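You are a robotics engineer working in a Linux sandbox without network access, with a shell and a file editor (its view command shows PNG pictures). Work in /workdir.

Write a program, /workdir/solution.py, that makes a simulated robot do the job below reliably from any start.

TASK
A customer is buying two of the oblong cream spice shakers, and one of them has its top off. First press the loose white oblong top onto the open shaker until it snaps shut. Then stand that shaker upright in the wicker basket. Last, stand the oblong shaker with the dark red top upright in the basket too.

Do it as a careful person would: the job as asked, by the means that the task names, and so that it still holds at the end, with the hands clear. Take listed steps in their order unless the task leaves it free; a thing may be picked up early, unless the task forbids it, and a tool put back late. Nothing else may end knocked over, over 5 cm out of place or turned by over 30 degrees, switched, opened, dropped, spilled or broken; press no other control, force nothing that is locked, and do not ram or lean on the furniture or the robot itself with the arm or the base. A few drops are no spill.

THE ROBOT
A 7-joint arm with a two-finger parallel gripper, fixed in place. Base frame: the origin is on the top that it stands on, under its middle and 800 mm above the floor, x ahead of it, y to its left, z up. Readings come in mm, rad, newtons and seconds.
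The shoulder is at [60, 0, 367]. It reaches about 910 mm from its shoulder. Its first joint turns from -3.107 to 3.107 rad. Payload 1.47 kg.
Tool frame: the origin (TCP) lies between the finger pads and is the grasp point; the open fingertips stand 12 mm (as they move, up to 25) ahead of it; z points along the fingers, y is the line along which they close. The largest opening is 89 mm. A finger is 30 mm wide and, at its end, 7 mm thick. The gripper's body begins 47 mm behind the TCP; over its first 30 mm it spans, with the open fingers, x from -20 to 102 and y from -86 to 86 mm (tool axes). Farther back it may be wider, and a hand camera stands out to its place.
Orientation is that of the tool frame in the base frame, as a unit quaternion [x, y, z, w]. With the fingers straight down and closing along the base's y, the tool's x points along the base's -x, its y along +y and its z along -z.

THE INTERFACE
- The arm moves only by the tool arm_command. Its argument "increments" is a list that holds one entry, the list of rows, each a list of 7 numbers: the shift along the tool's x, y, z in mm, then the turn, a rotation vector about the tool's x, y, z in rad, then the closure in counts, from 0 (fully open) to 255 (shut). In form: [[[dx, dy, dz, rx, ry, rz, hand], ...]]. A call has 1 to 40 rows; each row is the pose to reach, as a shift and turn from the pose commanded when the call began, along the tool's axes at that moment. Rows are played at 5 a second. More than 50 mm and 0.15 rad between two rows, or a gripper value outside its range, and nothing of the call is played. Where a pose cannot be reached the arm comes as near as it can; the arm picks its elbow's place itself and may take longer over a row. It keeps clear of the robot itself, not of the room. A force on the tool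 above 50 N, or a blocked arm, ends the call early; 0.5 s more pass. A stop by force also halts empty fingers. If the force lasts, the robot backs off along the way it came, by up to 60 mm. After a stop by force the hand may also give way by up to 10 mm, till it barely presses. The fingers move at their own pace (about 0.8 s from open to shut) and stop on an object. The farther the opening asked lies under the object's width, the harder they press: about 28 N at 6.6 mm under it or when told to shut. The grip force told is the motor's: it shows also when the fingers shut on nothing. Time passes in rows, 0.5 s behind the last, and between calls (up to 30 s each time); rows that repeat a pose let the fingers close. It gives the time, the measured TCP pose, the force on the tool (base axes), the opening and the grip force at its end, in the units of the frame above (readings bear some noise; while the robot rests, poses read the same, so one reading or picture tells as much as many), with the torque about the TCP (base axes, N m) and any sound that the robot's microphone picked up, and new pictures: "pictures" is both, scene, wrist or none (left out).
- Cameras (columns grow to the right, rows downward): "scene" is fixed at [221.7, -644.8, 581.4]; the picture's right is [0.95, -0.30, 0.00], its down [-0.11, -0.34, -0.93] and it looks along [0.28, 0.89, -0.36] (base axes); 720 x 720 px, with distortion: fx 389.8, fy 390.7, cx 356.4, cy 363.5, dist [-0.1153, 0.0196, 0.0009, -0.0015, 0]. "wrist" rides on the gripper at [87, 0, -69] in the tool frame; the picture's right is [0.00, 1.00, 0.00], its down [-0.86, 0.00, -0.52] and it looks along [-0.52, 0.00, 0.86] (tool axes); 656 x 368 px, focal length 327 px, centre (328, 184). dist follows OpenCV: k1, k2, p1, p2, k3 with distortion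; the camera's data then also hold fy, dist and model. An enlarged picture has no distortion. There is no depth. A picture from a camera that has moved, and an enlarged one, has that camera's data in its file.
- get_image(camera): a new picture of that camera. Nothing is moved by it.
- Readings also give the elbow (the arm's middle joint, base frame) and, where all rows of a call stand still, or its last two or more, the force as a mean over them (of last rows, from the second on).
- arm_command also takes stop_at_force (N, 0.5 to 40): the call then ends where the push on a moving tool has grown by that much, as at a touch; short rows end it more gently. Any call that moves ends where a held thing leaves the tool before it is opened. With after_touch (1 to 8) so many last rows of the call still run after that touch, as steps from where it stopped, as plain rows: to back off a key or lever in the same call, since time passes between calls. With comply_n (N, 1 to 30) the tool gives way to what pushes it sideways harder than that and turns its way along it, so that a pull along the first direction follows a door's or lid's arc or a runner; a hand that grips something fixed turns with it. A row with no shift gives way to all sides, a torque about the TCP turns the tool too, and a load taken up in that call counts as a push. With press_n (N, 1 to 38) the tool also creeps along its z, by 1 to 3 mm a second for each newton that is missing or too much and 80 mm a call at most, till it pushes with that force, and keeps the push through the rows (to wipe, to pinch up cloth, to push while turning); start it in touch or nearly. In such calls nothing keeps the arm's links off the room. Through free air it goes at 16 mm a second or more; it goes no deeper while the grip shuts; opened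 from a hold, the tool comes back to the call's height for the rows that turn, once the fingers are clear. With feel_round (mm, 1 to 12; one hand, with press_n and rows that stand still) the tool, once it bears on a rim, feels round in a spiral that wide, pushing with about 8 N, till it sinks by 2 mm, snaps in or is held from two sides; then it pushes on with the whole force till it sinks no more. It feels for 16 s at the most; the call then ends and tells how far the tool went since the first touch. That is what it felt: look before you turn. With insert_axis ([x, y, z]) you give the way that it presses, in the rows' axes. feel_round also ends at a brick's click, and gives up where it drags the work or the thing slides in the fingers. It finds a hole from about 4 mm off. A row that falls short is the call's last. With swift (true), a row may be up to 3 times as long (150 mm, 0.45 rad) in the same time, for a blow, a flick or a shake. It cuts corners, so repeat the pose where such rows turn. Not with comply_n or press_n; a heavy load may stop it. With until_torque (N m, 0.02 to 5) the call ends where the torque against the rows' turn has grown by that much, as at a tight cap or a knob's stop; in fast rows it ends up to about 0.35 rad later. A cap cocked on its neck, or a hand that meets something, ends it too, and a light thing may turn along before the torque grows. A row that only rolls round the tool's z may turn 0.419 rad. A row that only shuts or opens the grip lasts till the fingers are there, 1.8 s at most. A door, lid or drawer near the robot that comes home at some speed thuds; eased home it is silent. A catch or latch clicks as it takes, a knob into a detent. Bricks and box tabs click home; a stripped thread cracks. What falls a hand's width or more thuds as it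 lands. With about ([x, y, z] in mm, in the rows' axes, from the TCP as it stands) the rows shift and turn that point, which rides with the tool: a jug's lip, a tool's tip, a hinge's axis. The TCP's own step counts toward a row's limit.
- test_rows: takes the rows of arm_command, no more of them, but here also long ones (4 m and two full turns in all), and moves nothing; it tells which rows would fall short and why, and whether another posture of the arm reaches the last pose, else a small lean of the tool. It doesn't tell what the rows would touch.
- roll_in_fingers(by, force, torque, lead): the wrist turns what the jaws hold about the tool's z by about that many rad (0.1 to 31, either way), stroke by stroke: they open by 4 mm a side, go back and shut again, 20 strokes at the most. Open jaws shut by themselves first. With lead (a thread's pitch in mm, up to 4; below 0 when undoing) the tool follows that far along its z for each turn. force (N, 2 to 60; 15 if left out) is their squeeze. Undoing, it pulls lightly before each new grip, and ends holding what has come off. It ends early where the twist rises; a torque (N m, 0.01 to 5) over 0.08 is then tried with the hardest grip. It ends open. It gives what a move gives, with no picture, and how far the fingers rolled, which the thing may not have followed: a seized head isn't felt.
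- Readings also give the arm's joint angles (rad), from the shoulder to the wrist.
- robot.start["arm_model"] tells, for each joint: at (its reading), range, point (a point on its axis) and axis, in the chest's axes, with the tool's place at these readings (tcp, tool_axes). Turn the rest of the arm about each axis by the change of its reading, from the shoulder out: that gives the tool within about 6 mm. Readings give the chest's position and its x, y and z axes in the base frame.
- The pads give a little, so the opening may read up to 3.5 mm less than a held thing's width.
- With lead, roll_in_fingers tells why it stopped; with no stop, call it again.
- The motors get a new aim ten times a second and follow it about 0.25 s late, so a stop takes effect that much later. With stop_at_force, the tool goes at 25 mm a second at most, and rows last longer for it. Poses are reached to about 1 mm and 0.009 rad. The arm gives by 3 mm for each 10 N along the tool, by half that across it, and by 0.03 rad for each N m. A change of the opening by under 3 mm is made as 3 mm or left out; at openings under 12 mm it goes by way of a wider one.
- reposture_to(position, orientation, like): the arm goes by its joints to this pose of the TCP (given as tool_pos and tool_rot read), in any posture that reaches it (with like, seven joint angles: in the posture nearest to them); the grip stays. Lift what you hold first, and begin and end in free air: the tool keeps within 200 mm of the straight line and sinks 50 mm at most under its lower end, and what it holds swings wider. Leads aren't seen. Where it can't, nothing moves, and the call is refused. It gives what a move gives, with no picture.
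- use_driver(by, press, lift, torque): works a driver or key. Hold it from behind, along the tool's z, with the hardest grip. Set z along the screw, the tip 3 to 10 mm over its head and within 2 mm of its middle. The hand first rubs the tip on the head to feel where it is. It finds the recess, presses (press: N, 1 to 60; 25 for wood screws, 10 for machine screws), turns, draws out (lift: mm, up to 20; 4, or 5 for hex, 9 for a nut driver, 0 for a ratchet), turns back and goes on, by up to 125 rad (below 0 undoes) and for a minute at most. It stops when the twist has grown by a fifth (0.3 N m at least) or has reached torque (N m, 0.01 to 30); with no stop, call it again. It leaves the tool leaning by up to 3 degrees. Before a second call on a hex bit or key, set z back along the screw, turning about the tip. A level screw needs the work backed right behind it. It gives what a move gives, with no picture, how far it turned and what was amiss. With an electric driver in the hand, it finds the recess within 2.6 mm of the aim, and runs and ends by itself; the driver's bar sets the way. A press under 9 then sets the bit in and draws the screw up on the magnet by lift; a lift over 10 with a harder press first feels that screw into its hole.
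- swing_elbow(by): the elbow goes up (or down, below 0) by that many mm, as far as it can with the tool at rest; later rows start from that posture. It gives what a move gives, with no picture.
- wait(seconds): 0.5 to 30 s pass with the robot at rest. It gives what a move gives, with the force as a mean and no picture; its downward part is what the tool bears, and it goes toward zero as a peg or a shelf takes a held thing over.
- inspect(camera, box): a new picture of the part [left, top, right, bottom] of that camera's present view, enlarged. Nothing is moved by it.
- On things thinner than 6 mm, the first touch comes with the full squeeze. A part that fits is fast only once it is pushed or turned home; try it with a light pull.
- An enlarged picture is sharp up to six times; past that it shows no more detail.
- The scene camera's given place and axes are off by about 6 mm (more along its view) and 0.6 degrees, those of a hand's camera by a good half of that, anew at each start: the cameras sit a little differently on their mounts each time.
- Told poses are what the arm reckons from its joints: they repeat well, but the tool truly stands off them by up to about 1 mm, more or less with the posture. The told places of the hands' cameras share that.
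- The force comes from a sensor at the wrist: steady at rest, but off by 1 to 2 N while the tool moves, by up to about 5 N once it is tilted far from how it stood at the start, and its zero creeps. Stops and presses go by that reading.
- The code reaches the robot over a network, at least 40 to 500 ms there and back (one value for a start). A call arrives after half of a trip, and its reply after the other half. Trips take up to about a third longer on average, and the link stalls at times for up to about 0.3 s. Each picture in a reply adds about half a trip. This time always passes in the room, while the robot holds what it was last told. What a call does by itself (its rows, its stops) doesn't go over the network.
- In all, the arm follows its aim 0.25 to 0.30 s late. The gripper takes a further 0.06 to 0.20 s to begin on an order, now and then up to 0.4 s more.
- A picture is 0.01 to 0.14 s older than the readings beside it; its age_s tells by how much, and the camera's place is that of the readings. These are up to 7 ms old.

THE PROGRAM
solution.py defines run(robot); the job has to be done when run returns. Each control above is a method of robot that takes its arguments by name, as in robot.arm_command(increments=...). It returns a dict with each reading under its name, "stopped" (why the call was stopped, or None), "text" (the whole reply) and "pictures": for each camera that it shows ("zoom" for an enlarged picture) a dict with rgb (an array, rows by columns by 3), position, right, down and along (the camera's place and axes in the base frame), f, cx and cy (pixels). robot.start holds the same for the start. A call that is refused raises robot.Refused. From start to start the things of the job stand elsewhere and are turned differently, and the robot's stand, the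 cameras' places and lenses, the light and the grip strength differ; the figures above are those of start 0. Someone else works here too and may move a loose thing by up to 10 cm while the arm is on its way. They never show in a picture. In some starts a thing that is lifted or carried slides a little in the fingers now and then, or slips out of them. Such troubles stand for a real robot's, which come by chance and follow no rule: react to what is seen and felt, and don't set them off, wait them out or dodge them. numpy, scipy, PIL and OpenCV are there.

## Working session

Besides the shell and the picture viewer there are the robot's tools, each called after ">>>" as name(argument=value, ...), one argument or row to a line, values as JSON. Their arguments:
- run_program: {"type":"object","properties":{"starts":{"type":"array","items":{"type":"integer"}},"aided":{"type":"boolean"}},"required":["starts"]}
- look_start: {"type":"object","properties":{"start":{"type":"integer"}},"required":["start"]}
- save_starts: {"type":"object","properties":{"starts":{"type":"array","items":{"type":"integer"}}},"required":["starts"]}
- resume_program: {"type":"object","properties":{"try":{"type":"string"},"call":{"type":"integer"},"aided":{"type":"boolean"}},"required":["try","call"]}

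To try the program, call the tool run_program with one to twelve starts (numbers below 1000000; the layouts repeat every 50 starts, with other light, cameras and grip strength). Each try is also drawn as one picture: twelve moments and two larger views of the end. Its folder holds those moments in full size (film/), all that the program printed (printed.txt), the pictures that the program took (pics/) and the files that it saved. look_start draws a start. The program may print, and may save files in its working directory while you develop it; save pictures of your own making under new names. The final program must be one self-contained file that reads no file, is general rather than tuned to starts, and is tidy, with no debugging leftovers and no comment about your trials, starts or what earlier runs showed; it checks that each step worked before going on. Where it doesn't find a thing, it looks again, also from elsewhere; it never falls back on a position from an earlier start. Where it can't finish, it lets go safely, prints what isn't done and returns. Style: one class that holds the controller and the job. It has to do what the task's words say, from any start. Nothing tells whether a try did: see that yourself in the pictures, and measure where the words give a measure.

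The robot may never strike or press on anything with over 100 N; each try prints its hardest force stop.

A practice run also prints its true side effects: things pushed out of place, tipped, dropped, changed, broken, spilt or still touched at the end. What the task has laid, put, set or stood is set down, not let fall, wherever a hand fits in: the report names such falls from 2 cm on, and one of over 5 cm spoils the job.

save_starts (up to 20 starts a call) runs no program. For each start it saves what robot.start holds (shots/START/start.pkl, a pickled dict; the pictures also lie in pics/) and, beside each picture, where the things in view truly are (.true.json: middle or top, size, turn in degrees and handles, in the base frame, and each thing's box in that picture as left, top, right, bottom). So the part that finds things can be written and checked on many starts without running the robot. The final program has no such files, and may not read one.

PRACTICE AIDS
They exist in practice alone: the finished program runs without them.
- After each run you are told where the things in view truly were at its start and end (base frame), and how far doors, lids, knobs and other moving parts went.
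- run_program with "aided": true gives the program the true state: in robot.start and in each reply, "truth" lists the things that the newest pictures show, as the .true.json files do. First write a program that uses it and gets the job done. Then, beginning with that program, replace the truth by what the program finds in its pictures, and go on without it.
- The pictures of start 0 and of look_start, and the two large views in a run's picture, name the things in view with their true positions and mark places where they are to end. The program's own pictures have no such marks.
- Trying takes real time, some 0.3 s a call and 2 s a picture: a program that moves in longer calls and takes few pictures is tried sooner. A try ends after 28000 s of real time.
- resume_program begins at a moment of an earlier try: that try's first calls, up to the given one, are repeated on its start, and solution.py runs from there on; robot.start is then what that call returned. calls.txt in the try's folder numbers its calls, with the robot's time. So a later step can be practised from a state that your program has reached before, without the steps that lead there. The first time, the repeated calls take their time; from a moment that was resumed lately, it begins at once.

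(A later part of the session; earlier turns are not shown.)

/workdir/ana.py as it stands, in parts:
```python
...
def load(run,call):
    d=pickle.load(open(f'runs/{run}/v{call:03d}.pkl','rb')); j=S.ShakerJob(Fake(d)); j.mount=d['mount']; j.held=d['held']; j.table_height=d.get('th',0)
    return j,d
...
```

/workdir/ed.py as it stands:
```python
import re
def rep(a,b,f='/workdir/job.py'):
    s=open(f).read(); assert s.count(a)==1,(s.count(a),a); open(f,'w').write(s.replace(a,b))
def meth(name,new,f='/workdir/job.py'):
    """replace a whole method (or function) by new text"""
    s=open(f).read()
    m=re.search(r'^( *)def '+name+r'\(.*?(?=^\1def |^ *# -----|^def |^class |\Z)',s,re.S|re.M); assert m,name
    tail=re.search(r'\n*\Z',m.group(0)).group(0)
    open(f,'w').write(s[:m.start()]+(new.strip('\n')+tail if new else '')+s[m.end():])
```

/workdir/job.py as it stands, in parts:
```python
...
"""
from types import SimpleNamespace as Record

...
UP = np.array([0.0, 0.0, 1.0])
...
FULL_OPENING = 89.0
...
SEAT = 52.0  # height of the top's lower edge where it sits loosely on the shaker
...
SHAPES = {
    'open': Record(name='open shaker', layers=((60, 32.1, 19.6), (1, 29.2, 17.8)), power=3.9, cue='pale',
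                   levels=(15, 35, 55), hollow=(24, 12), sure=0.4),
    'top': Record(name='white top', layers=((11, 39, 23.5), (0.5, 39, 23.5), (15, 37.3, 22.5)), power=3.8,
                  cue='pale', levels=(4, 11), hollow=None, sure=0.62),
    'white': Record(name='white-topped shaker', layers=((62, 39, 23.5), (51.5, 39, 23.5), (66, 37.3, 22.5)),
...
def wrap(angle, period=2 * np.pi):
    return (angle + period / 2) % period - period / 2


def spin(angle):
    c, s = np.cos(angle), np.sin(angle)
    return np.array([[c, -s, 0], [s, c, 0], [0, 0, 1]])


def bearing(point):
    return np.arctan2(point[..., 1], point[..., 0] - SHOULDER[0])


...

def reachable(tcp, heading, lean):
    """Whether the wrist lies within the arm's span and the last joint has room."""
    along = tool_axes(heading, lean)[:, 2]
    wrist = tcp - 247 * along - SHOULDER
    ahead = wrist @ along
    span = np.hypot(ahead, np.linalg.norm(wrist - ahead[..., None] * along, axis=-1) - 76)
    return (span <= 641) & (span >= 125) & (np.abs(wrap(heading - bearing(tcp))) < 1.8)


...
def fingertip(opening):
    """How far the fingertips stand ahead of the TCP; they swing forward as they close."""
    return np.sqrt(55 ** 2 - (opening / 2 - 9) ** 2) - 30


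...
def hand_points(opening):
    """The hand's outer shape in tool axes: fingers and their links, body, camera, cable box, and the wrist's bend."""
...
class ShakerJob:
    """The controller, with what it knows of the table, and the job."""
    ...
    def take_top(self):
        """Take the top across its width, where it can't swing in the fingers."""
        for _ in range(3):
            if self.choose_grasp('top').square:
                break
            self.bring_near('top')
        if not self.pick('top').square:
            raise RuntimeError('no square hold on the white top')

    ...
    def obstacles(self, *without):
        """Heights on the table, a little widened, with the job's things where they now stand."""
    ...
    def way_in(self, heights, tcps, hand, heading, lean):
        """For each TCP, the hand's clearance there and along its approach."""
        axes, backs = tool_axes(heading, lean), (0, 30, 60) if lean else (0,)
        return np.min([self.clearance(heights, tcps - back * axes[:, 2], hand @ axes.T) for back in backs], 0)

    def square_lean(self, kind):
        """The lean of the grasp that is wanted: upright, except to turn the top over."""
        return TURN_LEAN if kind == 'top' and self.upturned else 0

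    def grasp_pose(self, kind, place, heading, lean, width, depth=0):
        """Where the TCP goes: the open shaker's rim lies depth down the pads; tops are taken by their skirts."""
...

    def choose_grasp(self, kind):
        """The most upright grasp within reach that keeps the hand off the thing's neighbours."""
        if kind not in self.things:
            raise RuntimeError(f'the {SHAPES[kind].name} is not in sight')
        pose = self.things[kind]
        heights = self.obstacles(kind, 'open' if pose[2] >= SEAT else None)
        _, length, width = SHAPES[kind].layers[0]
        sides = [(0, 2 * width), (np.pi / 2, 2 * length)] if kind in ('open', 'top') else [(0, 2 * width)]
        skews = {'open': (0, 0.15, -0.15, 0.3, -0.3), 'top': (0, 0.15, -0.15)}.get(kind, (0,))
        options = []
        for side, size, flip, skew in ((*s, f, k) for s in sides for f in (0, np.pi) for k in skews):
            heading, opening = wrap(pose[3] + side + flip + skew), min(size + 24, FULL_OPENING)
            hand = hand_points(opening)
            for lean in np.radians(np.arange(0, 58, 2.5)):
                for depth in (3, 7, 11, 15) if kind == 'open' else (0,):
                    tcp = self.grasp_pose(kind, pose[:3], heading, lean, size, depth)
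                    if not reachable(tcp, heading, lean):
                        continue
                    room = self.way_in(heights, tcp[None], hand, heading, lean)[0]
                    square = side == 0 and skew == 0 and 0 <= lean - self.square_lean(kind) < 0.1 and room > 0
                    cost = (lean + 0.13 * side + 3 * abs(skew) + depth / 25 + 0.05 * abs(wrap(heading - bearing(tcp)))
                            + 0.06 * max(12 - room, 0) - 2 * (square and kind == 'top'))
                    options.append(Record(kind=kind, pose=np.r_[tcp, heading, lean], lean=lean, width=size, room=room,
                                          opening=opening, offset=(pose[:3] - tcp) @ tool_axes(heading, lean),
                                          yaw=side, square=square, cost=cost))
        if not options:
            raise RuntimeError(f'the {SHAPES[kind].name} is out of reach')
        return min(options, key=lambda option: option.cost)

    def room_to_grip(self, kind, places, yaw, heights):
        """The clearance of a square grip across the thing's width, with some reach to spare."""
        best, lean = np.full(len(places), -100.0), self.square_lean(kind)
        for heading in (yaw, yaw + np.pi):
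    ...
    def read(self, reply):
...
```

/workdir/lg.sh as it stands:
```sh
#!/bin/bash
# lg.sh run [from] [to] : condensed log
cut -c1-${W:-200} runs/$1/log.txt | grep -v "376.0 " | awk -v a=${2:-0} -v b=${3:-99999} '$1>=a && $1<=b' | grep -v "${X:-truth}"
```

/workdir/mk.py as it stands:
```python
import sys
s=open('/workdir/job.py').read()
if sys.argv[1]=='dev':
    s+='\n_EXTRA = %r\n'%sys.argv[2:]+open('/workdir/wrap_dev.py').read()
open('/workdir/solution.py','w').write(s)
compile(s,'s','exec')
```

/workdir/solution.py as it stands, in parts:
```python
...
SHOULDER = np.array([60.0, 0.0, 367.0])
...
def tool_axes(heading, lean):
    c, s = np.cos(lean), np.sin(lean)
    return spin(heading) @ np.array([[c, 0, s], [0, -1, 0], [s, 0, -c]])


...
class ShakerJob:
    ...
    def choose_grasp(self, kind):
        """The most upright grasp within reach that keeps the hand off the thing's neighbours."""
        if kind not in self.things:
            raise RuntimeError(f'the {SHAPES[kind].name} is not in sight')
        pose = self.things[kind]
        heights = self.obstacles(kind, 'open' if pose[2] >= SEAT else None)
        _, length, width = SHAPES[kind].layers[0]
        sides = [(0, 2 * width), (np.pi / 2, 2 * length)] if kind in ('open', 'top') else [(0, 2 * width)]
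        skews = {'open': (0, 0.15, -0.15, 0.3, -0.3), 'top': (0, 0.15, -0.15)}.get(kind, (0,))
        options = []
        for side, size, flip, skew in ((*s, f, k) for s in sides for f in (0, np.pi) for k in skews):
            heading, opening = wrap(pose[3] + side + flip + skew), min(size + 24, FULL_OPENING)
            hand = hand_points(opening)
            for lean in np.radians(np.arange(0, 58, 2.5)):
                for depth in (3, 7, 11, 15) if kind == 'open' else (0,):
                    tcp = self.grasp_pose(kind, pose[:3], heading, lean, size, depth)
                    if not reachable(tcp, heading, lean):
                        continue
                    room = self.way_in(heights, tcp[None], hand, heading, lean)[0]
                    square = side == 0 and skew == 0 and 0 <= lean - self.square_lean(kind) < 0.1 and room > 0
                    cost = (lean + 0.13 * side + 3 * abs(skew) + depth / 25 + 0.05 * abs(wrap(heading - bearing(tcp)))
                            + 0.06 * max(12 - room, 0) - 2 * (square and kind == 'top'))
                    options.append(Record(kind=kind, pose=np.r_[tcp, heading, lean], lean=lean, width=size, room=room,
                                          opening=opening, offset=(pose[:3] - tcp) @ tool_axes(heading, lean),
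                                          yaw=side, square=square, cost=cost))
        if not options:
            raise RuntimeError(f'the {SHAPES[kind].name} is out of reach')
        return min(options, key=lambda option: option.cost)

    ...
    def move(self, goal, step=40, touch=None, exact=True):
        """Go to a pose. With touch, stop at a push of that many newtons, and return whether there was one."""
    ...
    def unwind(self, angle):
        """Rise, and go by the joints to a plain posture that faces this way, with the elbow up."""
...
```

```bash
cd /workdir && ls runs/029_start118/pics | grep png | sed -n 10,18p | tr '\n' ' '; python3 - <<'E'
import glob,cv2,numpy as np,json
fs=sorted(glob.glob('/workdir/runs/029_start118/pics/*wrist.png'))
print(len(fs))
sel=[f for f in fs if 26<=int(f.split('/')[-1][:3])<=35] or fs[10:14]
print(sel)
ims=[cv2.imread(f) for f in sel[-4:]]
for im,f in zip(ims,sel[-4:]): cv2.putText(im,f.split('/')[-1],(3,14),0,.5,(0,255,255),1)
while len(ims)%2: ims.append(ims[0]*0)
cv2.imwrite('/tmp/a.png',np.vstack([np.hstack(ims[i:i+2]) for i in range(0,len(ims),2)]))
E
cat > t3.py <<'E'
import numpy as np, job as S
j=S.ShakerJob.__new__(S.ShakerJob); j.upturned=False
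for off in (0,15,30,45,60,75,90):
    best=0
    for r in range(800,920,2):
        p=np.array([60+r,0,0.]); ok=False
        for side,size in ((0,39.2),(np.pi/2,64.2)):
          for f in (0,np.pi):
            for k in (0,.15,-.15,.3,-.3):
                h=S.wrap(np.radians(off)+side+f+k)
                if abs(h)>1.2: continue
                for lean in np.radians(np.arange(40,58,2.5)):
                    ok|=bool(S.reachable(j.grasp_pose('open',p,h,lean,size,15),h,lean))
        if ok: best=r
    print(off,best)
E
python3 t3.py
```

```text
023_wrist.png 026_wrist.png 030_wrist.png 033_wrist.png 036_wrist.png 042_wrist.png 050_wrist.png 052_wrist.png 055_wrist.png 91
['/workdir/runs/029_start118/pics/026_wrist.png', '/workdir/runs/029_start118/pics/030_wrist.png', '/workdir/runs/029_start118/pics/033_wrist.png']
0 862
15 862
30 860
45 852
60 860
75 862
90 862
```

View /tmp/a.png

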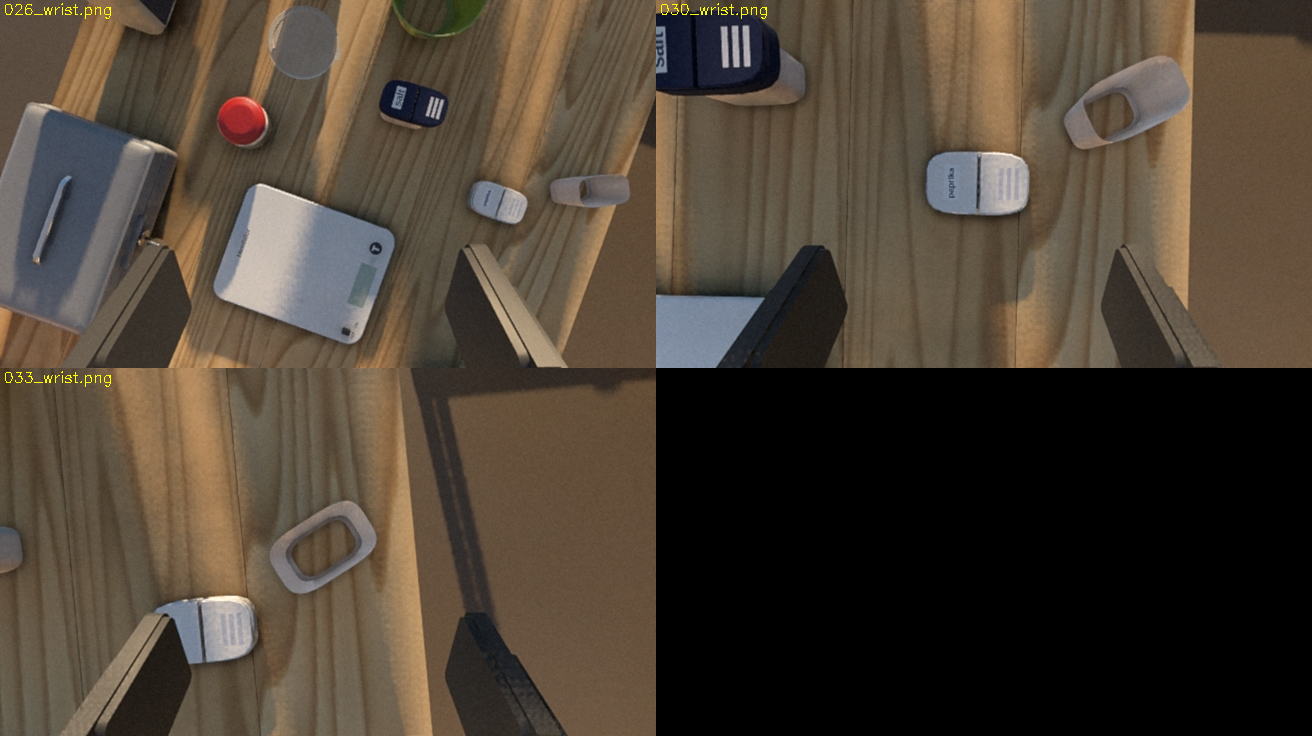

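```bash
cd /workdir && sed -n 30,48p runs/029_start118/calls.txt | tr '\n' ';'; python3 - <<'E'
import cv2,numpy as np,json
ims=[]
for n in ('036','042'):
    ims.append(cv2.imread(f'/workdir/runs/029_start118/pics/{n}_wrist.png')); d=json.load(open(f'/workdir/runs/029_start118/pics/{n}_wrist.json')); print(n,{k:d[k] for k in d if k in('position','along')})
cv2.imwrite('/tmp/a.png',np.hstack(ims))
E
```

```text
30 52.4 s arm_command;31 53.9 s arm_command;32 54.7 s arm_command;33 55.5 s arm_command;34 56.5 s arm_command;35 58.0 s arm_command;36 59.4 s arm_command;37 60.6 s arm_command;38 62.3 s arm_command;39 64.1 s arm_command;40 65.1 s arm_command;41 66.9 s arm_command;42 67.9 s arm_command;43 70.0 s arm_command;44 71.0 s arm_command;45 72.4 s arm_command;46 73.4 s arm_command;47 75.5 s arm_command;48 76.5 s arm_command;036 {'position': [868.3, -81.1, 235.5], 'along': [0.0634, 0.0144, -0.9978]}
042 {'position': [894.6, -75.2, 198.3], 'along': [0.0661, 0.0061, -0.9978]}
```

View /tmp/a.png

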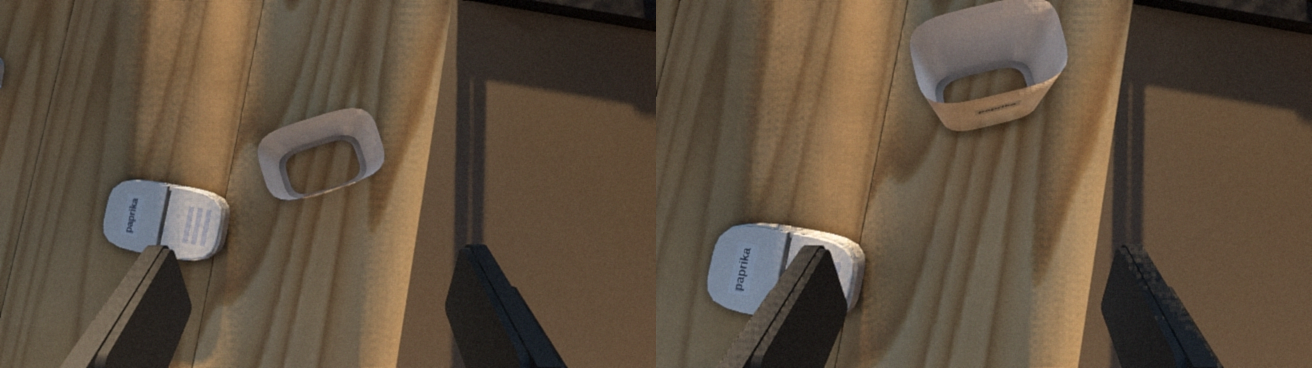

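```bash
cd /workdir && python3 - <<'E'
from ed import *
rep("for depth in (3, 7, 11, 15) if kind == 'open' else (0,):","for depth in (3, 7, 11, 15, 19) if kind == 'open' else (0,):")
E
python3 mk.py dev && sed -i "s/for depth in (3, 7, 11, 15, 19) if/for depth in (19,) if/" solution.py && sed -i 's/size,15)/size,19)/' t3.py && python3 t3.py | tr '\n' ';'
```

```text
0 866;15 866;30 866;45 856;60 866;75 866;90 866;
```

>>> run_program(
  starts=[157,165,168],
  aided=true,
)

```text
start 157: the program ran to its end; ended at 371 s after 204 calls; force stops 1, the hardest at 50 N; side effects: none; picture: runs/030_start157/film.png
truly, at the start (base frame, mm): paprika-labeled shaker middle [907.0, -152.0, 30.0], turned -99.0 degrees; wicker basket middle [570.0, -195.0, 41.0], turned 101.0 degrees; pepper-labeled shaker middle [220.0, -130.0, 30.0], turned -90.0 degrees; spray bottle trigger middle [264.0, 236.0, 225.0], turned to -0.0 degrees (shut 0.0, open 20.0); rubber stamp middle [410.0, 120.0, 39.0], turned 0.0 degrees; scale power switch middle [548.0, 14.0, 22.0], slid to 0.0 (shut 0.0, open 8.0); spray bottle middle [270.0, 200.0, 135.0], turned -80.0 degrees; coin middle [450.0, 10.0, 1.0], turned -90.0 degrees; coin middle [405.0, 10.0, 1.0], turned -20.0 degrees; kitchen scale middle [615.0, 100.0, 9.0], turned 0.0 degrees; marker cap middle [399.0, 189.0, 10.0], turned 8.0 degrees; sponge middle [310.0, 30.0, 16.0]; kitchen scale tare button middle [670.0, 14.0, 19.0], slid to -0.0 (shut 0.0, open 2.0); marker pen middle [392.0, 240.0, 9.0], turned 8.0 degrees; cash box key middle [580.0, 307.0, 37.0], turned to 0.0 degrees (shut 0.0, open 90.0)
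truly, at the end (base frame, mm): paprika-labeled shaker middle [579.0, -237.0, 37.0], turned -167.0 degrees; wicker basket middle [570.0, -195.0, 41.0], turned 101.0 degrees; pepper-labeled shaker middle [560.0, -155.0, 37.0], turned 13.0 degrees; pepper-labeled shaker top middle [560.0, -155.0, 66.0], turned 13.0 degrees; pepper-labeled shaker flap middle [583.0, -149.0, 72.0], turned to -0.0 degrees (shut 0.0, open 120.0); paprika-labeled shaker top middle [579.0, -237.0, 66.0], turned 13.0 degrees; paprika-labeled shaker flap middle [597.0, -233.0, 72.0], turned to -0.0 degrees (shut 0.0, open 120.0); scale power switch middle [548.0, 14.0, 22.0], slid to 0.0 (shut 0.0, open 8.0); coin middle [450.0, 10.0, 1.0], turned -90.0 degrees; coin middle [405.0, 10.0, 1.0], turned -20.0 degrees; kitchen scale tare button middle [670.0, 14.0, 19.0], slid to -0.0 (shut 0.0, open 2.0); kitchen scale middle [615.0, 100.0, 9.0], turned 0.0 degrees; sponge middle [310.0, 30.0, 16.0]; rubber stamp middle [410.0, 120.0, 39.0], turned 0.0 degrees; marker cap middle [399.0, 189.0, 10.0], turned 8.0 degrees; salt-labeled shaker flap middle [866.0, 20.0, 65.0], turned to -0.0 degrees (shut 0.0, open 120.0)
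truly, parts that move: spray bottle trigger turns from 0 (shut) to 20 (open) degrees: -0 at the start, -0 to -0 on the way, -0 at the end; scale power switch slides from 0 (shut) to 8 (open) mm: 0 at the start, 0 to 0 on the way, 0 at the end; kitchen scale tare button slides from 0 (shut) to 2 (open) mm: -0 at the start, -0 to -0 on the way, -0 at the end; cash box key turns from 0 (shut) to 90 (open) degrees: 0 at the start, 0 to 0 on the way, 0 at the end; pepper-labeled shaker flap turns from 0 (shut) to 120 (open) degrees: -0 at the start, -0 to -0 on the way, -0 at the end; paprika-labeled shaker flap turns from 0 (shut) to 120 (open) degrees: -0 at the start, -0 to -0 on the way, -0 at the end; salt-labeled shaker flap turns from 0 (shut) to 120 (open) degrees: -0 at the start, -0 to -0 on the way, -0 at the end; dial turns from 0 (shut) to 355 (open) degrees: 0 at the start, 0 to 0 on the way, 0 at the end
Trouble: missed the open shaker
Done.
calls 204 time 370.7

start 165: the program ran to its end; ended at 401 s after 221 calls; force stops 0; side effects: none; picture: runs/030_start165/film.png
truly, at the start (base frame, mm): paprika-labeled shaker middle [882.0, -112.0, 30.0], turned -171.0 degrees; wicker basket middle [449.0, -190.0, 41.0], turned 4.0 degrees; pepper-labeled shaker middle [220.0, -130.0, 30.0], turned -90.0 degrees; pepper-labeled shaker flap middle [220.0, -154.0, 65.0], turned to -0.0 degrees (shut 0.0, open 120.0); pepper-labeled shaker top middle [220.0, -130.0, 59.0], turned -90.0 degrees
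truly, at the end (base frame, mm): paprika-labeled shaker middle [937.0, -34.0, 30.0], turned -161.0 degrees; wicker basket middle [449.0, -190.0, 41.0], turned 4.0 degrees; pepper-labeled shaker middle [220.0, -130.0, 30.0], turned -90.0 degrees; salt-labeled shaker flap middle [866.0, 20.0, 65.0], turned to -0.0 degrees (shut 0.0, open 120.0); salt-labeled shaker top middle [865.0, 40.0, 59.0], turned -86.0 degrees; salt-labeled shaker middle [865.0, 40.0, 30.0], turned -86.0 degrees; paprika-labeled shaker top middle [790.0, -130.0, 8.0], turned -90.0 degrees; paprika-labeled shaker flap middle [790.0, -149.0, 14.0], turned to -0.0 degrees (shut 0.0, open 120.0); serving bowl middle [1015.0, 60.0, 30.0], turned -90.0 degrees; kitchen scale tare button middle [670.0, 14.0, 19.0], slid to -0.0 (shut 0.0, open 2.0); custard bowl lid middle [910.0, 206.0, 6.0], turned 0.0 degrees; dial middle [770.0, 240.0, 48.0], turned to 0.0 degrees (shut 0.0, open 355.0); kitchen timer middle [770.0, 240.0, 17.0], turned 0.0 degrees; custard bowl middle [1040.0, 220.0, 23.0], turned 0.0 degrees; kitchen scale middle [615.0, 100.0, 9.0], turned 0.0 degrees; mixing bowl lid middle [1210.0, 66.0, 79.0], turned 0.0 degrees
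truly, parts that move: pepper-labeled shaker flap turns from 0 (shut) to 120 (open) degrees: -0 at the start, -0 to -0 on the way, -0 at the end; scale power switch slides from 0 (shut) to 8 (open) mm: 0 at the start, 0 to 0 on the way, 0 at the end; kitchen scale tare button slides from 0 (shut) to 2 (open) mm: -0 at the start, -0 to -0 on the way, -0 at the end; paprika-labeled shaker flap turns from 0 (shut) to 120 (open) degrees: -0 at the start, -0 to -0 on the way, -0 at the end; salt-labeled shaker flap turns from 0 (shut) to 120 (open) degrees: -0 at the start, -0 to -0 on the way, -0 at the end; dial turns from 0 (shut) to 355 (open) degrees: 0 at the start, 0 to 0 on the way, 0 at the end; spray bottle trigger turns from 0 (shut) to 20 (open) degrees: -0 at the start, -0 to -0 on the way, -0 at the end; cash box key turns from 0 (shut) to 90 (open) degrees: 0 at the start, 0 to 0 on the way, 0 at the end
Trouble: missed the open shaker
Trouble: the open shaker is out of reach
Trouble: the open shaker is out of reach
Trouble: the open shaker is out of reach
Trouble: the open shaker is out of reach
Trouble: the open shaker is out of reach
Trouble: the open shaker is out of reach
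Trouble: the open shaker is out of reach
Not done: press the white top onto the open shaker; stand the white-topped shaker in the basket; stand the red-topped shaker in the basket
calls 221 time 401.4

start 168: the program ran to its end; ended at 298 s after 177 calls; force stops 0; side effects: none; picture: runs/030_start168/film.png
truly, at the start (base frame, mm): paprika-labeled shaker middle [894.0, -77.0, 30.0], turned -63.0 degrees; wicker basket middle [486.0, -17.0, 41.0], turned 179.0 degrees; pepper-labeled shaker middle [270.0, 20.0, 30.0], turned -90.0 degrees; pepper-labeled shaker flap middle [270.0, -4.0, 65.0], turned to -0.0 degrees (shut 0.0, open 120.0); pepper-labeled shaker top middle [270.0, 20.0, 59.0], turned -90.0 degrees; coin middle [455.0, 160.0, 1.0], turned -20.0 degrees; coin middle [500.0, 160.0, 1.0], turned -90.0 degrees; scale power switch middle [598.0, 164.0, 22.0], slid to 0.0 (shut 0.0, open 8.0); sponge middle [360.0, 180.0, 16.0]; rubber stamp middle [460.0, 270.0, 39.0], turned 0.0 degrees; kitchen scale tare button middle [720.0, 164.0, 19.0], slid to -0.0 (shut 0.0, open 2.0); spray bottle trigger middle [314.0, 386.0, 225.0], turned to -0.0 degrees (shut 0.0, open 20.0)
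truly, at the end (base frame, mm): paprika-labeled shaker middle [527.0, -18.0, 37.0], turned -91.0 degrees; wicker basket middle [486.0, -17.0, 41.0], turned 179.0 degrees; pepper-labeled shaker middle [442.0, -17.0, 37.0], turned 90.0 degrees; pepper-labeled shaker flap middle [442.0, 7.0, 72.0], turned to -0.0 degrees (shut 0.0, open 120.0); pepper-labeled shaker top middle [442.0, -17.0, 66.0], turned 90.0 degrees; paprika-labeled shaker flap middle [527.0, 1.0, 72.0], turned to -0.0 degrees (shut 0.0, open 120.0); paprika-labeled shaker top middle [527.0, -18.0, 66.0], turned 89.0 degrees; coin middle [455.0, 160.0, 1.0], turned -20.0 degrees; coin middle [500.0, 160.0, 1.0], turned -90.0 degrees; sponge middle [360.0, 180.0, 16.0]; scale power switch middle [598.0, 164.0, 22.0], slid to 0.0 (shut 0.0, open 8.0); rubber stamp middle [460.0, 270.0, 39.0], turned 0.0 degrees; kitchen scale tare button middle [720.0, 164.0, 19.0], slid to -0.0 (shut 0.0, open 2.0); kitchen scale middle [665.0, 250.0, 9.0], turned 0.0 degrees; spray bottle middle [320.0, 350.0, 135.0], turned -80.0 degrees; marker cap middle [449.0, 339.0, 10.0], turned 8.0 degrees
truly, parts that move: pepper-labeled shaker flap turns from 0 (shut) to 120 (open) degrees: -0 at the start, -0 to -0 on the way, -0 at the end; scale power switch slides from 0 (shut) to 8 (open) mm: 0 at the start, 0 to 0 on the way, 0 at the end; kitchen scale tare button slides from 0 (shut) to 2 (open) mm: -0 at the start, -0 to -0 on the way, -0 at the end; spray bottle trigger turns from 0 (shut) to 20 (open) degrees: -0 at the start, -0 to -0 on the way, -0 at the end; paprika-labeled shaker flap turns from 0 (shut) to 120 (open) degrees: -0 at the start, -0 to -0 on the way, -0 at the end; salt-labeled shaker flap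 turns from 0 (shut) to 120 (open) degrees: -0 at the start, -0 to -0 on the way, -0 at the end; cash box key turns from 0 (shut) to 90 (open) degrees: 0 at the start, 0 to 0 on the way, 0 at the end; dial turns from 0 (shut) to 355 (open) degrees: 0 at the start, 0 to 0 on the way, 0 at the end
Done.
calls 177 time 297.9
```

```bash
cd /workdir && X=zzzz ./lg.sh 030_start157 24 95 | grep -vE "^ *[0-9]+ +[0-9.]+ {5}truth" | sed 's/BK=[^;]*;//; s/; RED.*//' | cut -c1-210 | head -48; echo; X=zzzz ./lg.sh 030_start165 24 42 | sed 's/BK=[^;]*;//; s/; RED.*//' | cut -c1-170 | tail -18
```

```text
  25   48.4       truth SH=[907.0, -152.0, 30.0] -99.0deg;  TOP=[790.0, -130.0, 8.0] -90.0deg
  25   48.4     fit top [789.3 -129.7 0.00 1.57] -> [790.2 -130.2 0.00 1.57] 89.9deg q=0.98
  25   48.4   locate open
  25   48.4     travel [868.3 -145.0 160.9 -0.18 0.55]
  27   52.6       truth SH=[907.0, -152.0, 30.0] -99.0deg;  TOP=[790.0, -130.0, 8.0] -90.0deg
  27   52.6     fit open [906.3 -151.8 0.00 1.41] -> [907.0 -152.0 0.00 1.41] 80.8deg q=0.99
  27   52.6   shaker_may_stay
  27   52.6    = shaker_may_stay False 
  27   52.6   bring_near open
  27   52.6     pick open
  27   52.6       travel [837.8 -140.8 122.2 -0.16 0.74]
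  30   57.8         truth SH=[907.0, -152.0, 30.0] -99.0deg;  TOP=[790.0, -130.0, 8.0] -90.0deg
  30   57.8       fit open [907.0 -152.0 0.00 1.41] -> [907.2 -152.4 0.00 1.41] 80.8deg q=0.98
  33   61.8         truth SH=[902.0, -100.0, 30.0] -98.0deg;  TOP=[790.0, -130.0, 8.0] -90.0deg
  33   61.8       fit open [907.2 -152.4 0.00 1.41] -> [908.2 -154.7 0.00 1.37] 78.7deg q=0.08
  34   63.7     !! pick RuntimeError('missed the open shaker')
  34   63.7   !! bring_near RuntimeError('missed the open shaker')
  34   63.7 !! close_shaker RuntimeError('missed the open shaker')
  34   63.7 let_go
  36   66.7 survey
  55   98.9  things {'basket': '[567.8 -196.5 0.00 1.83]', 'red': '[220.1 -130.0 0.00 1.57]', 'open': '[902.2 -100.8 0.00 1.43]', 'top': '[789.7 -130.6 0.00 1.57]'} {shift=[1.80 -3.60 1.70], turn=[-0.
  55   98.9 close_shaker
  55   98.9   locate top
  55   98.9     travel [751.7 -123.8 160.9 -0.18 0.55]
  58  110.8       truth SH=[902.0, -100.0, 30.0] -98.0deg;  TOP=[790.0, -130.0, 8.0] -90.0deg
  58  110.8     fit top [789.7 -130.6 0.00 1.57] -> [790.1 -130.6 0.00 1.57] 89.7deg q=0.98
  58  110.8   locate open
  58  110.8     travel [863.8 -96.2 160.9 -0.12 0.55]
  60  113.6       truth SH=[902.0, -100.0, 30.0] -98.0deg;  TOP=[790.0, -130.0, 8.0] -90.0deg
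  60  113.6     fit open [902.2 -100.8 0.00 1.43] -> [902.7 -100.3 0.00 1.43] 82.1deg q=0.99
  60  113.6   shaker_may_stay
  60  113.6    = shaker_may_stay False 
  60  113.6   bring_near open
  60  113.6     pick open
  60  113.6       travel [839.0 -91.4 128.1 -0.14 0.65]
  63  118.5         truth SH=[902.0, -100.0, 30.0] -98.0deg;  TOP=[790.0, -130.0, 8.0] -90.0deg
  63  118.5       fit open [902.7 -100.3 0.00 1.43] -> [902.6 -100.2 0.00 1.43] 82.1deg q=0.98
  67  123.6         truth SH=[902.0, -100.0, 30.0] -98.0deg;  TOP=[790.0, -130.0, 8.0] -90.0deg
  67  123.6       fit open [902.6 -100.2 0.00 1.43] -> [902.9 -100.0 0.00 1.43] 82.1deg q=0.99
  68  125.9       *  {'stop_at_force': 6} tcp [883.8, -98.4, 68.4] F [0.3, 0.0, 0.2] w 89.0 
  71  129.9      = pick {kind=open, pose=[884.2 -97.7 68.6 -0.14 0.65], lean=0.65, width=64.20, room=25.64, opening=88.20, offset=[-26.7 0.16 65.3], yaw=1.57, square=False, cost=1.62} 
  71  129.9     choose_site {kind=open, pose=[884.2 -97.7 68.6 -0.14 0.65], lean=0.65, width=64.20, room=25.64, opening=88.20, offset=[-26.7 0.16 65.3], yaw=1.57, square=False, cost=1.62}
  71  129.9      = choose_site {place=[766.0 2.13 0.00], pose=[748.1 7.1 68.1 6.02 0.65], cost=1.93, enclosed=False} cpu 10.4
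  71  129.9     put_down {place=[766.0 2.13 0.00], pose=[748.1 7.1 68.1 6.02 0.65], cost=1.93, enclosed=False}
  71  129.9       travel [748.1 7.1 82.1 6.02 0.65]
  75  148.6       *  {'stop_at_force': 3} tcp [748.8, 7.0, 68.2] F [0.3, 0.0, 0.5] w 64.0 stopped in row 11: the force on the tool changed by as much as was asked; the commanded po
  79  154.9     locate open
  79  154.9       travel [727.4 2.01 160.9 0.00 0.55]

  26   45.2       truth SH=[882.0, -112.0, 30.0] -171.0deg;  TOP=[790.0, -130.0, 8.0] -90.0deg
  26   45.2     fit open [883.5 -112.4 0.00 0.16] -> [882.5 -112.5 0.00 0.16] 9.2deg q=0.99
  26   45.2   shaker_may_stay
  26   45.2    = shaker_may_stay False 
  26   45.2   bring_near open
  26   45.2     pick open
  26   45.2       travel [828.4 -121.2 135.9 0.16 0.52]
  29   48.7         truth SH=[882.0, -112.0, 30.0] -171.0deg;  TOP=[790.0, -130.0, 8.0] -90.0deg
  29   48.7       fit open [882.5 -112.5 0.00 0.16] -> [882.5 -112.3 0.00 0.16] 9.2deg q=0.99
  34   55.0         truth SH=[937.0, -34.0, 30.0] -161.0deg;  TOP=[790.0, -130.0, 8.0] -90.0deg
  34   55.0       fit open [882.5 -112.3 0.00 0.16] -> [882.8 -115.7 0.00 0.08] 4.8deg q=0.12
  35   56.5     !! pick RuntimeError('missed the open shaker')
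  35   56.5   !! bring_near RuntimeError('missed the open shaker')
  35   56.5 !! close_shaker RuntimeError('missed the open shaker')
  35   56.5 let_go
  37   59.7 survey
  40   64.3     truth SH=[937.0, -34.0, 30.0] -161.0deg;  TOP=[790.0, -130.0, 8.0] -90.0deg
  42   69.0     truth SH=[937.0, -34.0, 30.0] -161.0deg;  TOP=[790.0, -130.0, 8.0] -90.0deg
```

```bash
cd /workdir && grep -n "stopped" runs/030_start157/log.txt | grep -v "as much as was asked" | cut -c1-250; n=$(grep "stopped" runs/030_start157/log.txt | grep -v "as much as was asked" | head -1 | awk '{print $1}'); ./lg.sh 030_start157 $((n-10)) $((n+4)) | cut -c1-220; grep -l "50 N\|above" runs/0*/log.txt | head; grep -h "force stops [1-9]" -r runs/*/printed.txt | head -3; echo; for f in runs/0*/log.txt; do python3 - "$f" <<'E'
import sys,re
L=open(sys.argv[1]).read()
for k in ('SH','BK','RED','TOP'):
    if k in('SH','TOP'): 
        cut=L.split('= pick')[0]
    else: cut=L.split('= pick {kind=red')[0]
    v=re.findall(k+r'=\[([-\d.]+), ([-\d.]+)',cut)
    if v:
        a,b=[list(map(float,x)) for x in (v[0],v[-1])]
        if abs(a[0]-b[0])+abs(a[1]-b[1])>12: print(sys.argv[1][5:-8],k,a,[b[0]-a[0],b[1]-a[1]])
E
done
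```

```text
143: 139  250.9     *  {'press_n': 14, 'comply_n': 2} tcp [769.9, -1.0, 90.9] F [-0.5, 0.0, 0.9] w 0.0 stopped in row 6: the force on the tool passed its limit at 50 N (the readings are from af heard: snap
 131  238.8     fit white [766.5 0.81 0.00 1.31] -> [766.9 -0.89 0.00 1.31] 74.8deg q=0.88
 138  249.1     *  {'stop_at_force': 3} tcp [766.4, -0.9, 91.7] F [-0.1, -0.3, 0.4] w 0.0 stopped in row 9: the force on the tool changed by as much as was asked; the commanded pos
 139  250.9     *  {'press_n': 14, 'comply_n': 2} tcp [769.9, -1.0, 90.9] F [-0.5, 0.0, 0.9] w 0.0 stopped in row 6: the force on the tool passed its limit at 50 N (the readings are from af heard: sna
 140  252.7     *  {'press_n': 12, 'comply_n': 2} tcp [773.0, -1.7, 90.8] F [-1.2, 0.1, 11.0] w 0.0 
 141  254.5     *  {'press_n': 2, 'comply_n': 2} tcp [771.0, -1.5, 91.0] F [0.6, 0.0, 2.3] w 0.0 
 143  258.4 stand_in_basket white
 143  258.4   locate basket
 143  258.4     travel [531.8 -182.5 295.9 -0.37 0.55]
runs/030_start157/log.txt

015_start22 SH [860.0, -107.0] [-46.0, 55.0]
017_start59 SH [770.0, -130.0] [42.0, 33.0]
018_start64 SH [785.0, -119.0] [-58.0, 35.0]
019_start78 SH [772.0, -80.0] [65.0, 10.0]
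020_start100 SH [819.0, 143.0] [87.0, -36.0]
020_start64 SH [785.0, -119.0] [61.0, 15.0]
020_start85 SH [881.0, -109.0] [-60.0, 0.0]
028_start114 SH [785.0, -119.0] [-19.0, 98.0]
030_start157 SH [907.0, -152.0] [-5.0, 52.0]
030_start165 SH [882.0, -112.0] [55.0, 78.0]
```

```bash
cd /workdir && python3 mk.py final && cat >> solution.py <<'E'

def run(robot):
    j = ShakerJob(robot)
    j.unwind(0.0)
    for h, lean in ((0, 0.9), (0.3, 0.9), (0.6, 0.8)):
        j.move(np.r_[880, -30, 130, h, lean], exact=False)
        out = []
        for x in range(905, 950, 4):
            try:
                j.move(np.r_[x, -30, 130, h, lean], step=5, exact=False)
            except RuntimeError as e:
                out.append(str(e)[:80]); break
            def span(t, along):
                w = t - 247 * along - SHOULDER; a = w @ along
                return np.hypot(a, np.linalg.norm(w - a * along) - 76)
            out.append('%.0f:%.1f/%.3f' % (span(np.r_[x, -30, 130], tool_axes(h, lean)[:, 2]), np.linalg.norm(j.tcp - [x, -30, 130]), np.hypot(j.pose[4] - lean, j.pose[3] - h)))
        print(h, lean, *out, 'q4 %.2f' % j.joints[3])
E
```

```text
(no output)
```

>>> resume_program(
  try="runs/030_start165",
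  call=37,
  aided=true,
)

```text
start 165: the program ran to its end; ended at 108 s after 41 calls; force stops 0; side effects: none; picture: runs/031_start165/film.png
truly, at the start (base frame, mm): paprika-labeled shaker middle [882.0, -112.0, 30.0], turned -171.0 degrees; wicker basket middle [449.0, -190.0, 41.0], turned 4.0 degrees; pepper-labeled shaker middle [220.0, -130.0, 30.0], turned -90.0 degrees; pepper-labeled shaker flap middle [220.0, -154.0, 65.0], turned to -0.0 degrees (shut 0.0, open 120.0); pepper-labeled shaker top middle [220.0, -130.0, 59.0], turned -90.0 degrees
truly, at the end (base frame, mm): paprika-labeled shaker middle [937.0, -34.0, 30.0], turned -161.0 degrees; wicker basket middle [449.0, -190.0, 41.0], turned 4.0 degrees; pepper-labeled shaker middle [220.0, -130.0, 30.0], turned -90.0 degrees; salt-labeled shaker flap middle [866.0, 20.0, 65.0], turned to -0.0 degrees (shut 0.0, open 120.0); salt-labeled shaker top middle [865.0, 40.0, 59.0], turned -86.0 degrees; salt-labeled shaker middle [865.0, 40.0, 30.0], turned -86.0 degrees; serving bowl middle [1015.0, 60.0, 30.0], turned -90.0 degrees; paprika-labeled shaker top middle [790.0, -130.0, 8.0], turned -90.0 degrees; paprika-labeled shaker flap middle [790.0, -149.0, 14.0], turned to -0.0 degrees (shut 0.0, open 120.0); kitchen scale tare button middle [670.0, 14.0, 19.0], slid to -0.0 (shut 0.0, open 2.0); custard bowl lid middle [910.0, 206.0, 6.0], turned 0.0 degrees; custard bowl middle [1040.0, 220.0, 23.0], turned 0.0 degrees; mixing bowl lid middle [1210.0, 66.0, 79.0], turned 0.0 degrees; kitchen scale middle [615.0, 100.0, 9.0], turned 0.0 degrees; mixing bowl middle [1210.0, 70.0, 40.0], turned 0.0 degrees; beaker middle [1210.0, 240.0, 53.0], turned -90.0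 degrees
truly, parts that move: pepper-labeled shaker flap turns from 0 (shut) to 120 (open) degrees: -0 at the start, -0 to -0 on the way, -0 at the end; scale power switch slides from 0 (shut) to 8 (open) mm: 0 at the start, 0 to 0 on the way, 0 at the end; kitchen scale tare button slides from 0 (shut) to 2 (open) mm: -0 at the start, -0 to -0 on the way, -0 at the end; paprika-labeled shaker flap turns from 0 (shut) to 120 (open) degrees: -0 at the start, -0 to -0 on the way, -0 at the end; salt-labeled shaker flap turns from 0 (shut) to 120 (open) degrees: -0 at the start, -0 to -0 on the way, -0 at the end; dial turns from 0 (shut) to 355 (open) degrees: 0 at the start, 0 to 0 on the way, 0 at the end; cash box key turns from 0 (shut) to 90 (open) degrees: 0 at the start, 0 to 0 on the way, 0 at the end; cash box lid turns from 0 (shut) to 105 (open) degrees: -0 at the start, -0 to -0 on the way, -0 at the end
0 0.9 622:0.4/0.002 625:0.9/0.003 629:0.6/0.004 633:1.3/0.004 637:1.4/0.004 641:0.8/0.004 645:0.7/0.011 649:0.4/0.002 653:4.3/0.005 657:8.3/0.002 660:12.3/0.002 664:16.4/0.002 q4 0.36
0.3 0.9 627:0.5/0.008 631:0.6/0.006 635:0.9/0.009 638:0.7/0.006 642:0.2/0.005 646:0.5/0.007 650:1.9/0.009 654:5.7/0.009 658:9.8/0.009 662:13.6/0.009 666:17.5/0.009 670:21.6/0.009 q4 0.36
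0.6 0.8 653:4.7/0.002 657:8.5/0.002 661:12.4/0.002 664:16.3/0.004 668:20.3/0.004 672:24.3/0.007 676:28.1/0.004 680:32.2/0.004 684:36.6/0.004 688:40.1/0.004 692:44.1/0.004 696:47.9/0.004 q4 0.38
```

```bash
cd /workdir && python3 - <<'E'
from ed import *
rep('''def reachable(tcp, heading, lean):
    """Whether the wrist lies within the arm's span and the last joint has room."""''','''def reachable(tcp, heading, lean, spare=7):
    """Whether the wrist lies within the arm's span, with some to spare, and the last joint has room."""''')
rep("(span <= 641)","(span <= 648 - spare)")
meth('grasp_pose','''
    def grasp_pose(self, kind, place, heading, lean, width, depth=0, short=0):
        """Where the TCP goes, short of the thing's middle by so much.

        The open shaker's rim lies depth down the pads; tops are taken by their skirts.
        """
        if lean >= self.square_lean(kind) > 0:
            short = max(short, 23)
        axes, place = tool_axes(heading, lean), place - short * spin(heading)[:, 0]
        if kind == 'open':
            return place + 59 * UP - depth * axes[:, 2] - 0.6 * max(depth - 4, 0) * axes[:, 0]
        lowest = 1.5 if kind == 'top' else 47
        return place + (lowest + fingertip(width) * np.cos(lean) + 15 * np.sin(lean)) * UP
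''')
meth('choose_grasp','''
    def choose_grasp(self, kind):
        """The most upright and central grasp within reach that keeps the hand off the thing's neighbours."""
        if kind not in self.things:
            raise RuntimeError(f'the {SHAPES[kind].name} is not in sight')
        pose = self.things[kind]
        heights = self.obstacles(kind, 'open' if pose[2] >= SEAT else None)
        _, length, width = SHAPES[kind].layers[0]
        sides = [(0, 2 * width), (np.pi / 2, 2 * length)] if kind in ('open', 'top') else [(0, 2 * width)]
        skews = {'open': (0, 0.15, -0.15, 0.3, -0.3), 'top': (0, 0.15, -0.15)}.get(kind, (0,))
        depths = (3, 7, 11, 15) if kind == 'open' else (0,)
        options = []
        for (side, size), flip, skew in product(sides, (0, np.pi), skews):
            heading, opening = wrap(pose[3] + side + flip + skew), min(size + 24, FULL_OPENING)
            hand = hand_points(opening)
            holds = [(depth, 0) for depth in depths] + [(depths[-1], s) for s in range(1, 16 if side else 30, 7)]
            for lean, (depth, short) in product(np.radians(np.arange(0, 58, 2.5)), holds):
                tcp = self.grasp_pose(kind, pose[:3], heading, lean, size, depth, short)
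                spare = 0 if short else 7
                if not reachable(tcp, heading, lean, spare) or short and lean < 0.7:
                    continue
                room = self.way_in(heights, tcp[None], hand, heading, lean)[0]
                square = side == skew == short == 0 and 0 <= lean - self.square_lean(kind) < 0.1 and room > 0
                cost = (lean + 0.13 * side + 3 * abs(skew) + (depth + short + 7 - spare) / 25 + 0.06 * max(12 - room, 0)
                        + 0.05 * abs(wrap(heading - bearing(tcp))) - 2 * (square and kind == 'top'))
                options.append(Record(kind=kind, pose=np.r_[tcp, heading, lean], lean=lean, width=size, yaw=side,
                                      opening=opening, offset=(pose[:3] - tcp) @ tool_axes(heading, lean),
                                      square=square, cost=cost))
        if not options:
            raise RuntimeError(f'the {SHAPES[kind].name} is out of reach')
        return min(options, key=lambda option: option.cost)
''')
rep("from types import","from itertools import product\nfrom types import")
E
grep -n "product" job.py; cat > t3.py <<'E'
import numpy as np, job as S, time,glob,json
j=S.ShakerJob.__new__(S.ShakerJob); j.upturned=False; j.origin=np.array([0,-500.]); j.size=np.array([600,600]); j.heights=np.zeros((600,600),np.float32)
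lim={}
for kind in('open','top'):
  for off in (0,15,30,45,60,75,90):
    for r in range(920,800,-3):
        j.things={kind:np.array([60+r,0,0.,np.radians(off)])}
        try: t=time.time(); g=j.choose_grasp(kind); break
        except RuntimeError: pass
    lim[kind,off]=r; print(kind,off,r,g.pose[3:].round(2),g.width,'%.2fs'%(time.time()-t))
j.things={'open':np.array([600,0,0,0.])}; t=time.time(); j.choose_grasp('open'); print(time.time()-t)
E
python3 t3.py
```

```text
7:from itertools import product
584:        for (side, size), flip, skew in product(sides, (0, np.pi), skews):
588:            for lean, (depth, short) in product(np.radians(np.arange(0, 58, 2.5)), holds):
887:        """For each cell, the products of the views' grain summed over all pairs of views, and their number."""
944:            xx, xy, yy = (blur(product, 3) for product in (dx * dx, dx * dy, dy * dy))
open 0 896 [0.   0.83] 39.2 0.12s
open 15 896 [0.26 0.96] 39.2 0.13s
open 30 896 [0.22 0.92] 39.2 0.13s
open 45 884 [0.49 1.  ] 39.2 0.12s
open 60 881 [-0.22  0.87] 64.2 0.12s
open 75 884 [-0.11  0.92] 64.2 0.12s
open 90 884 [0.   0.87] 64.2 0.12s
top 0 869 [0.   0.83] 47.0 0.05s
top 15 869 [0.11 0.87] 47.0 0.05s
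top 30 863 [0.37 0.92] 47.0 0.05s
top 45 845 [0.64 1.  ] 47.0 0.05s
top 60 851 [-0.37  1.  ] 78 0.04s
top 75 851 [-0.26  0.87] 78 0.05s
top 90 851 [0.   0.79] 78 0.05s
0.362231969833374
```

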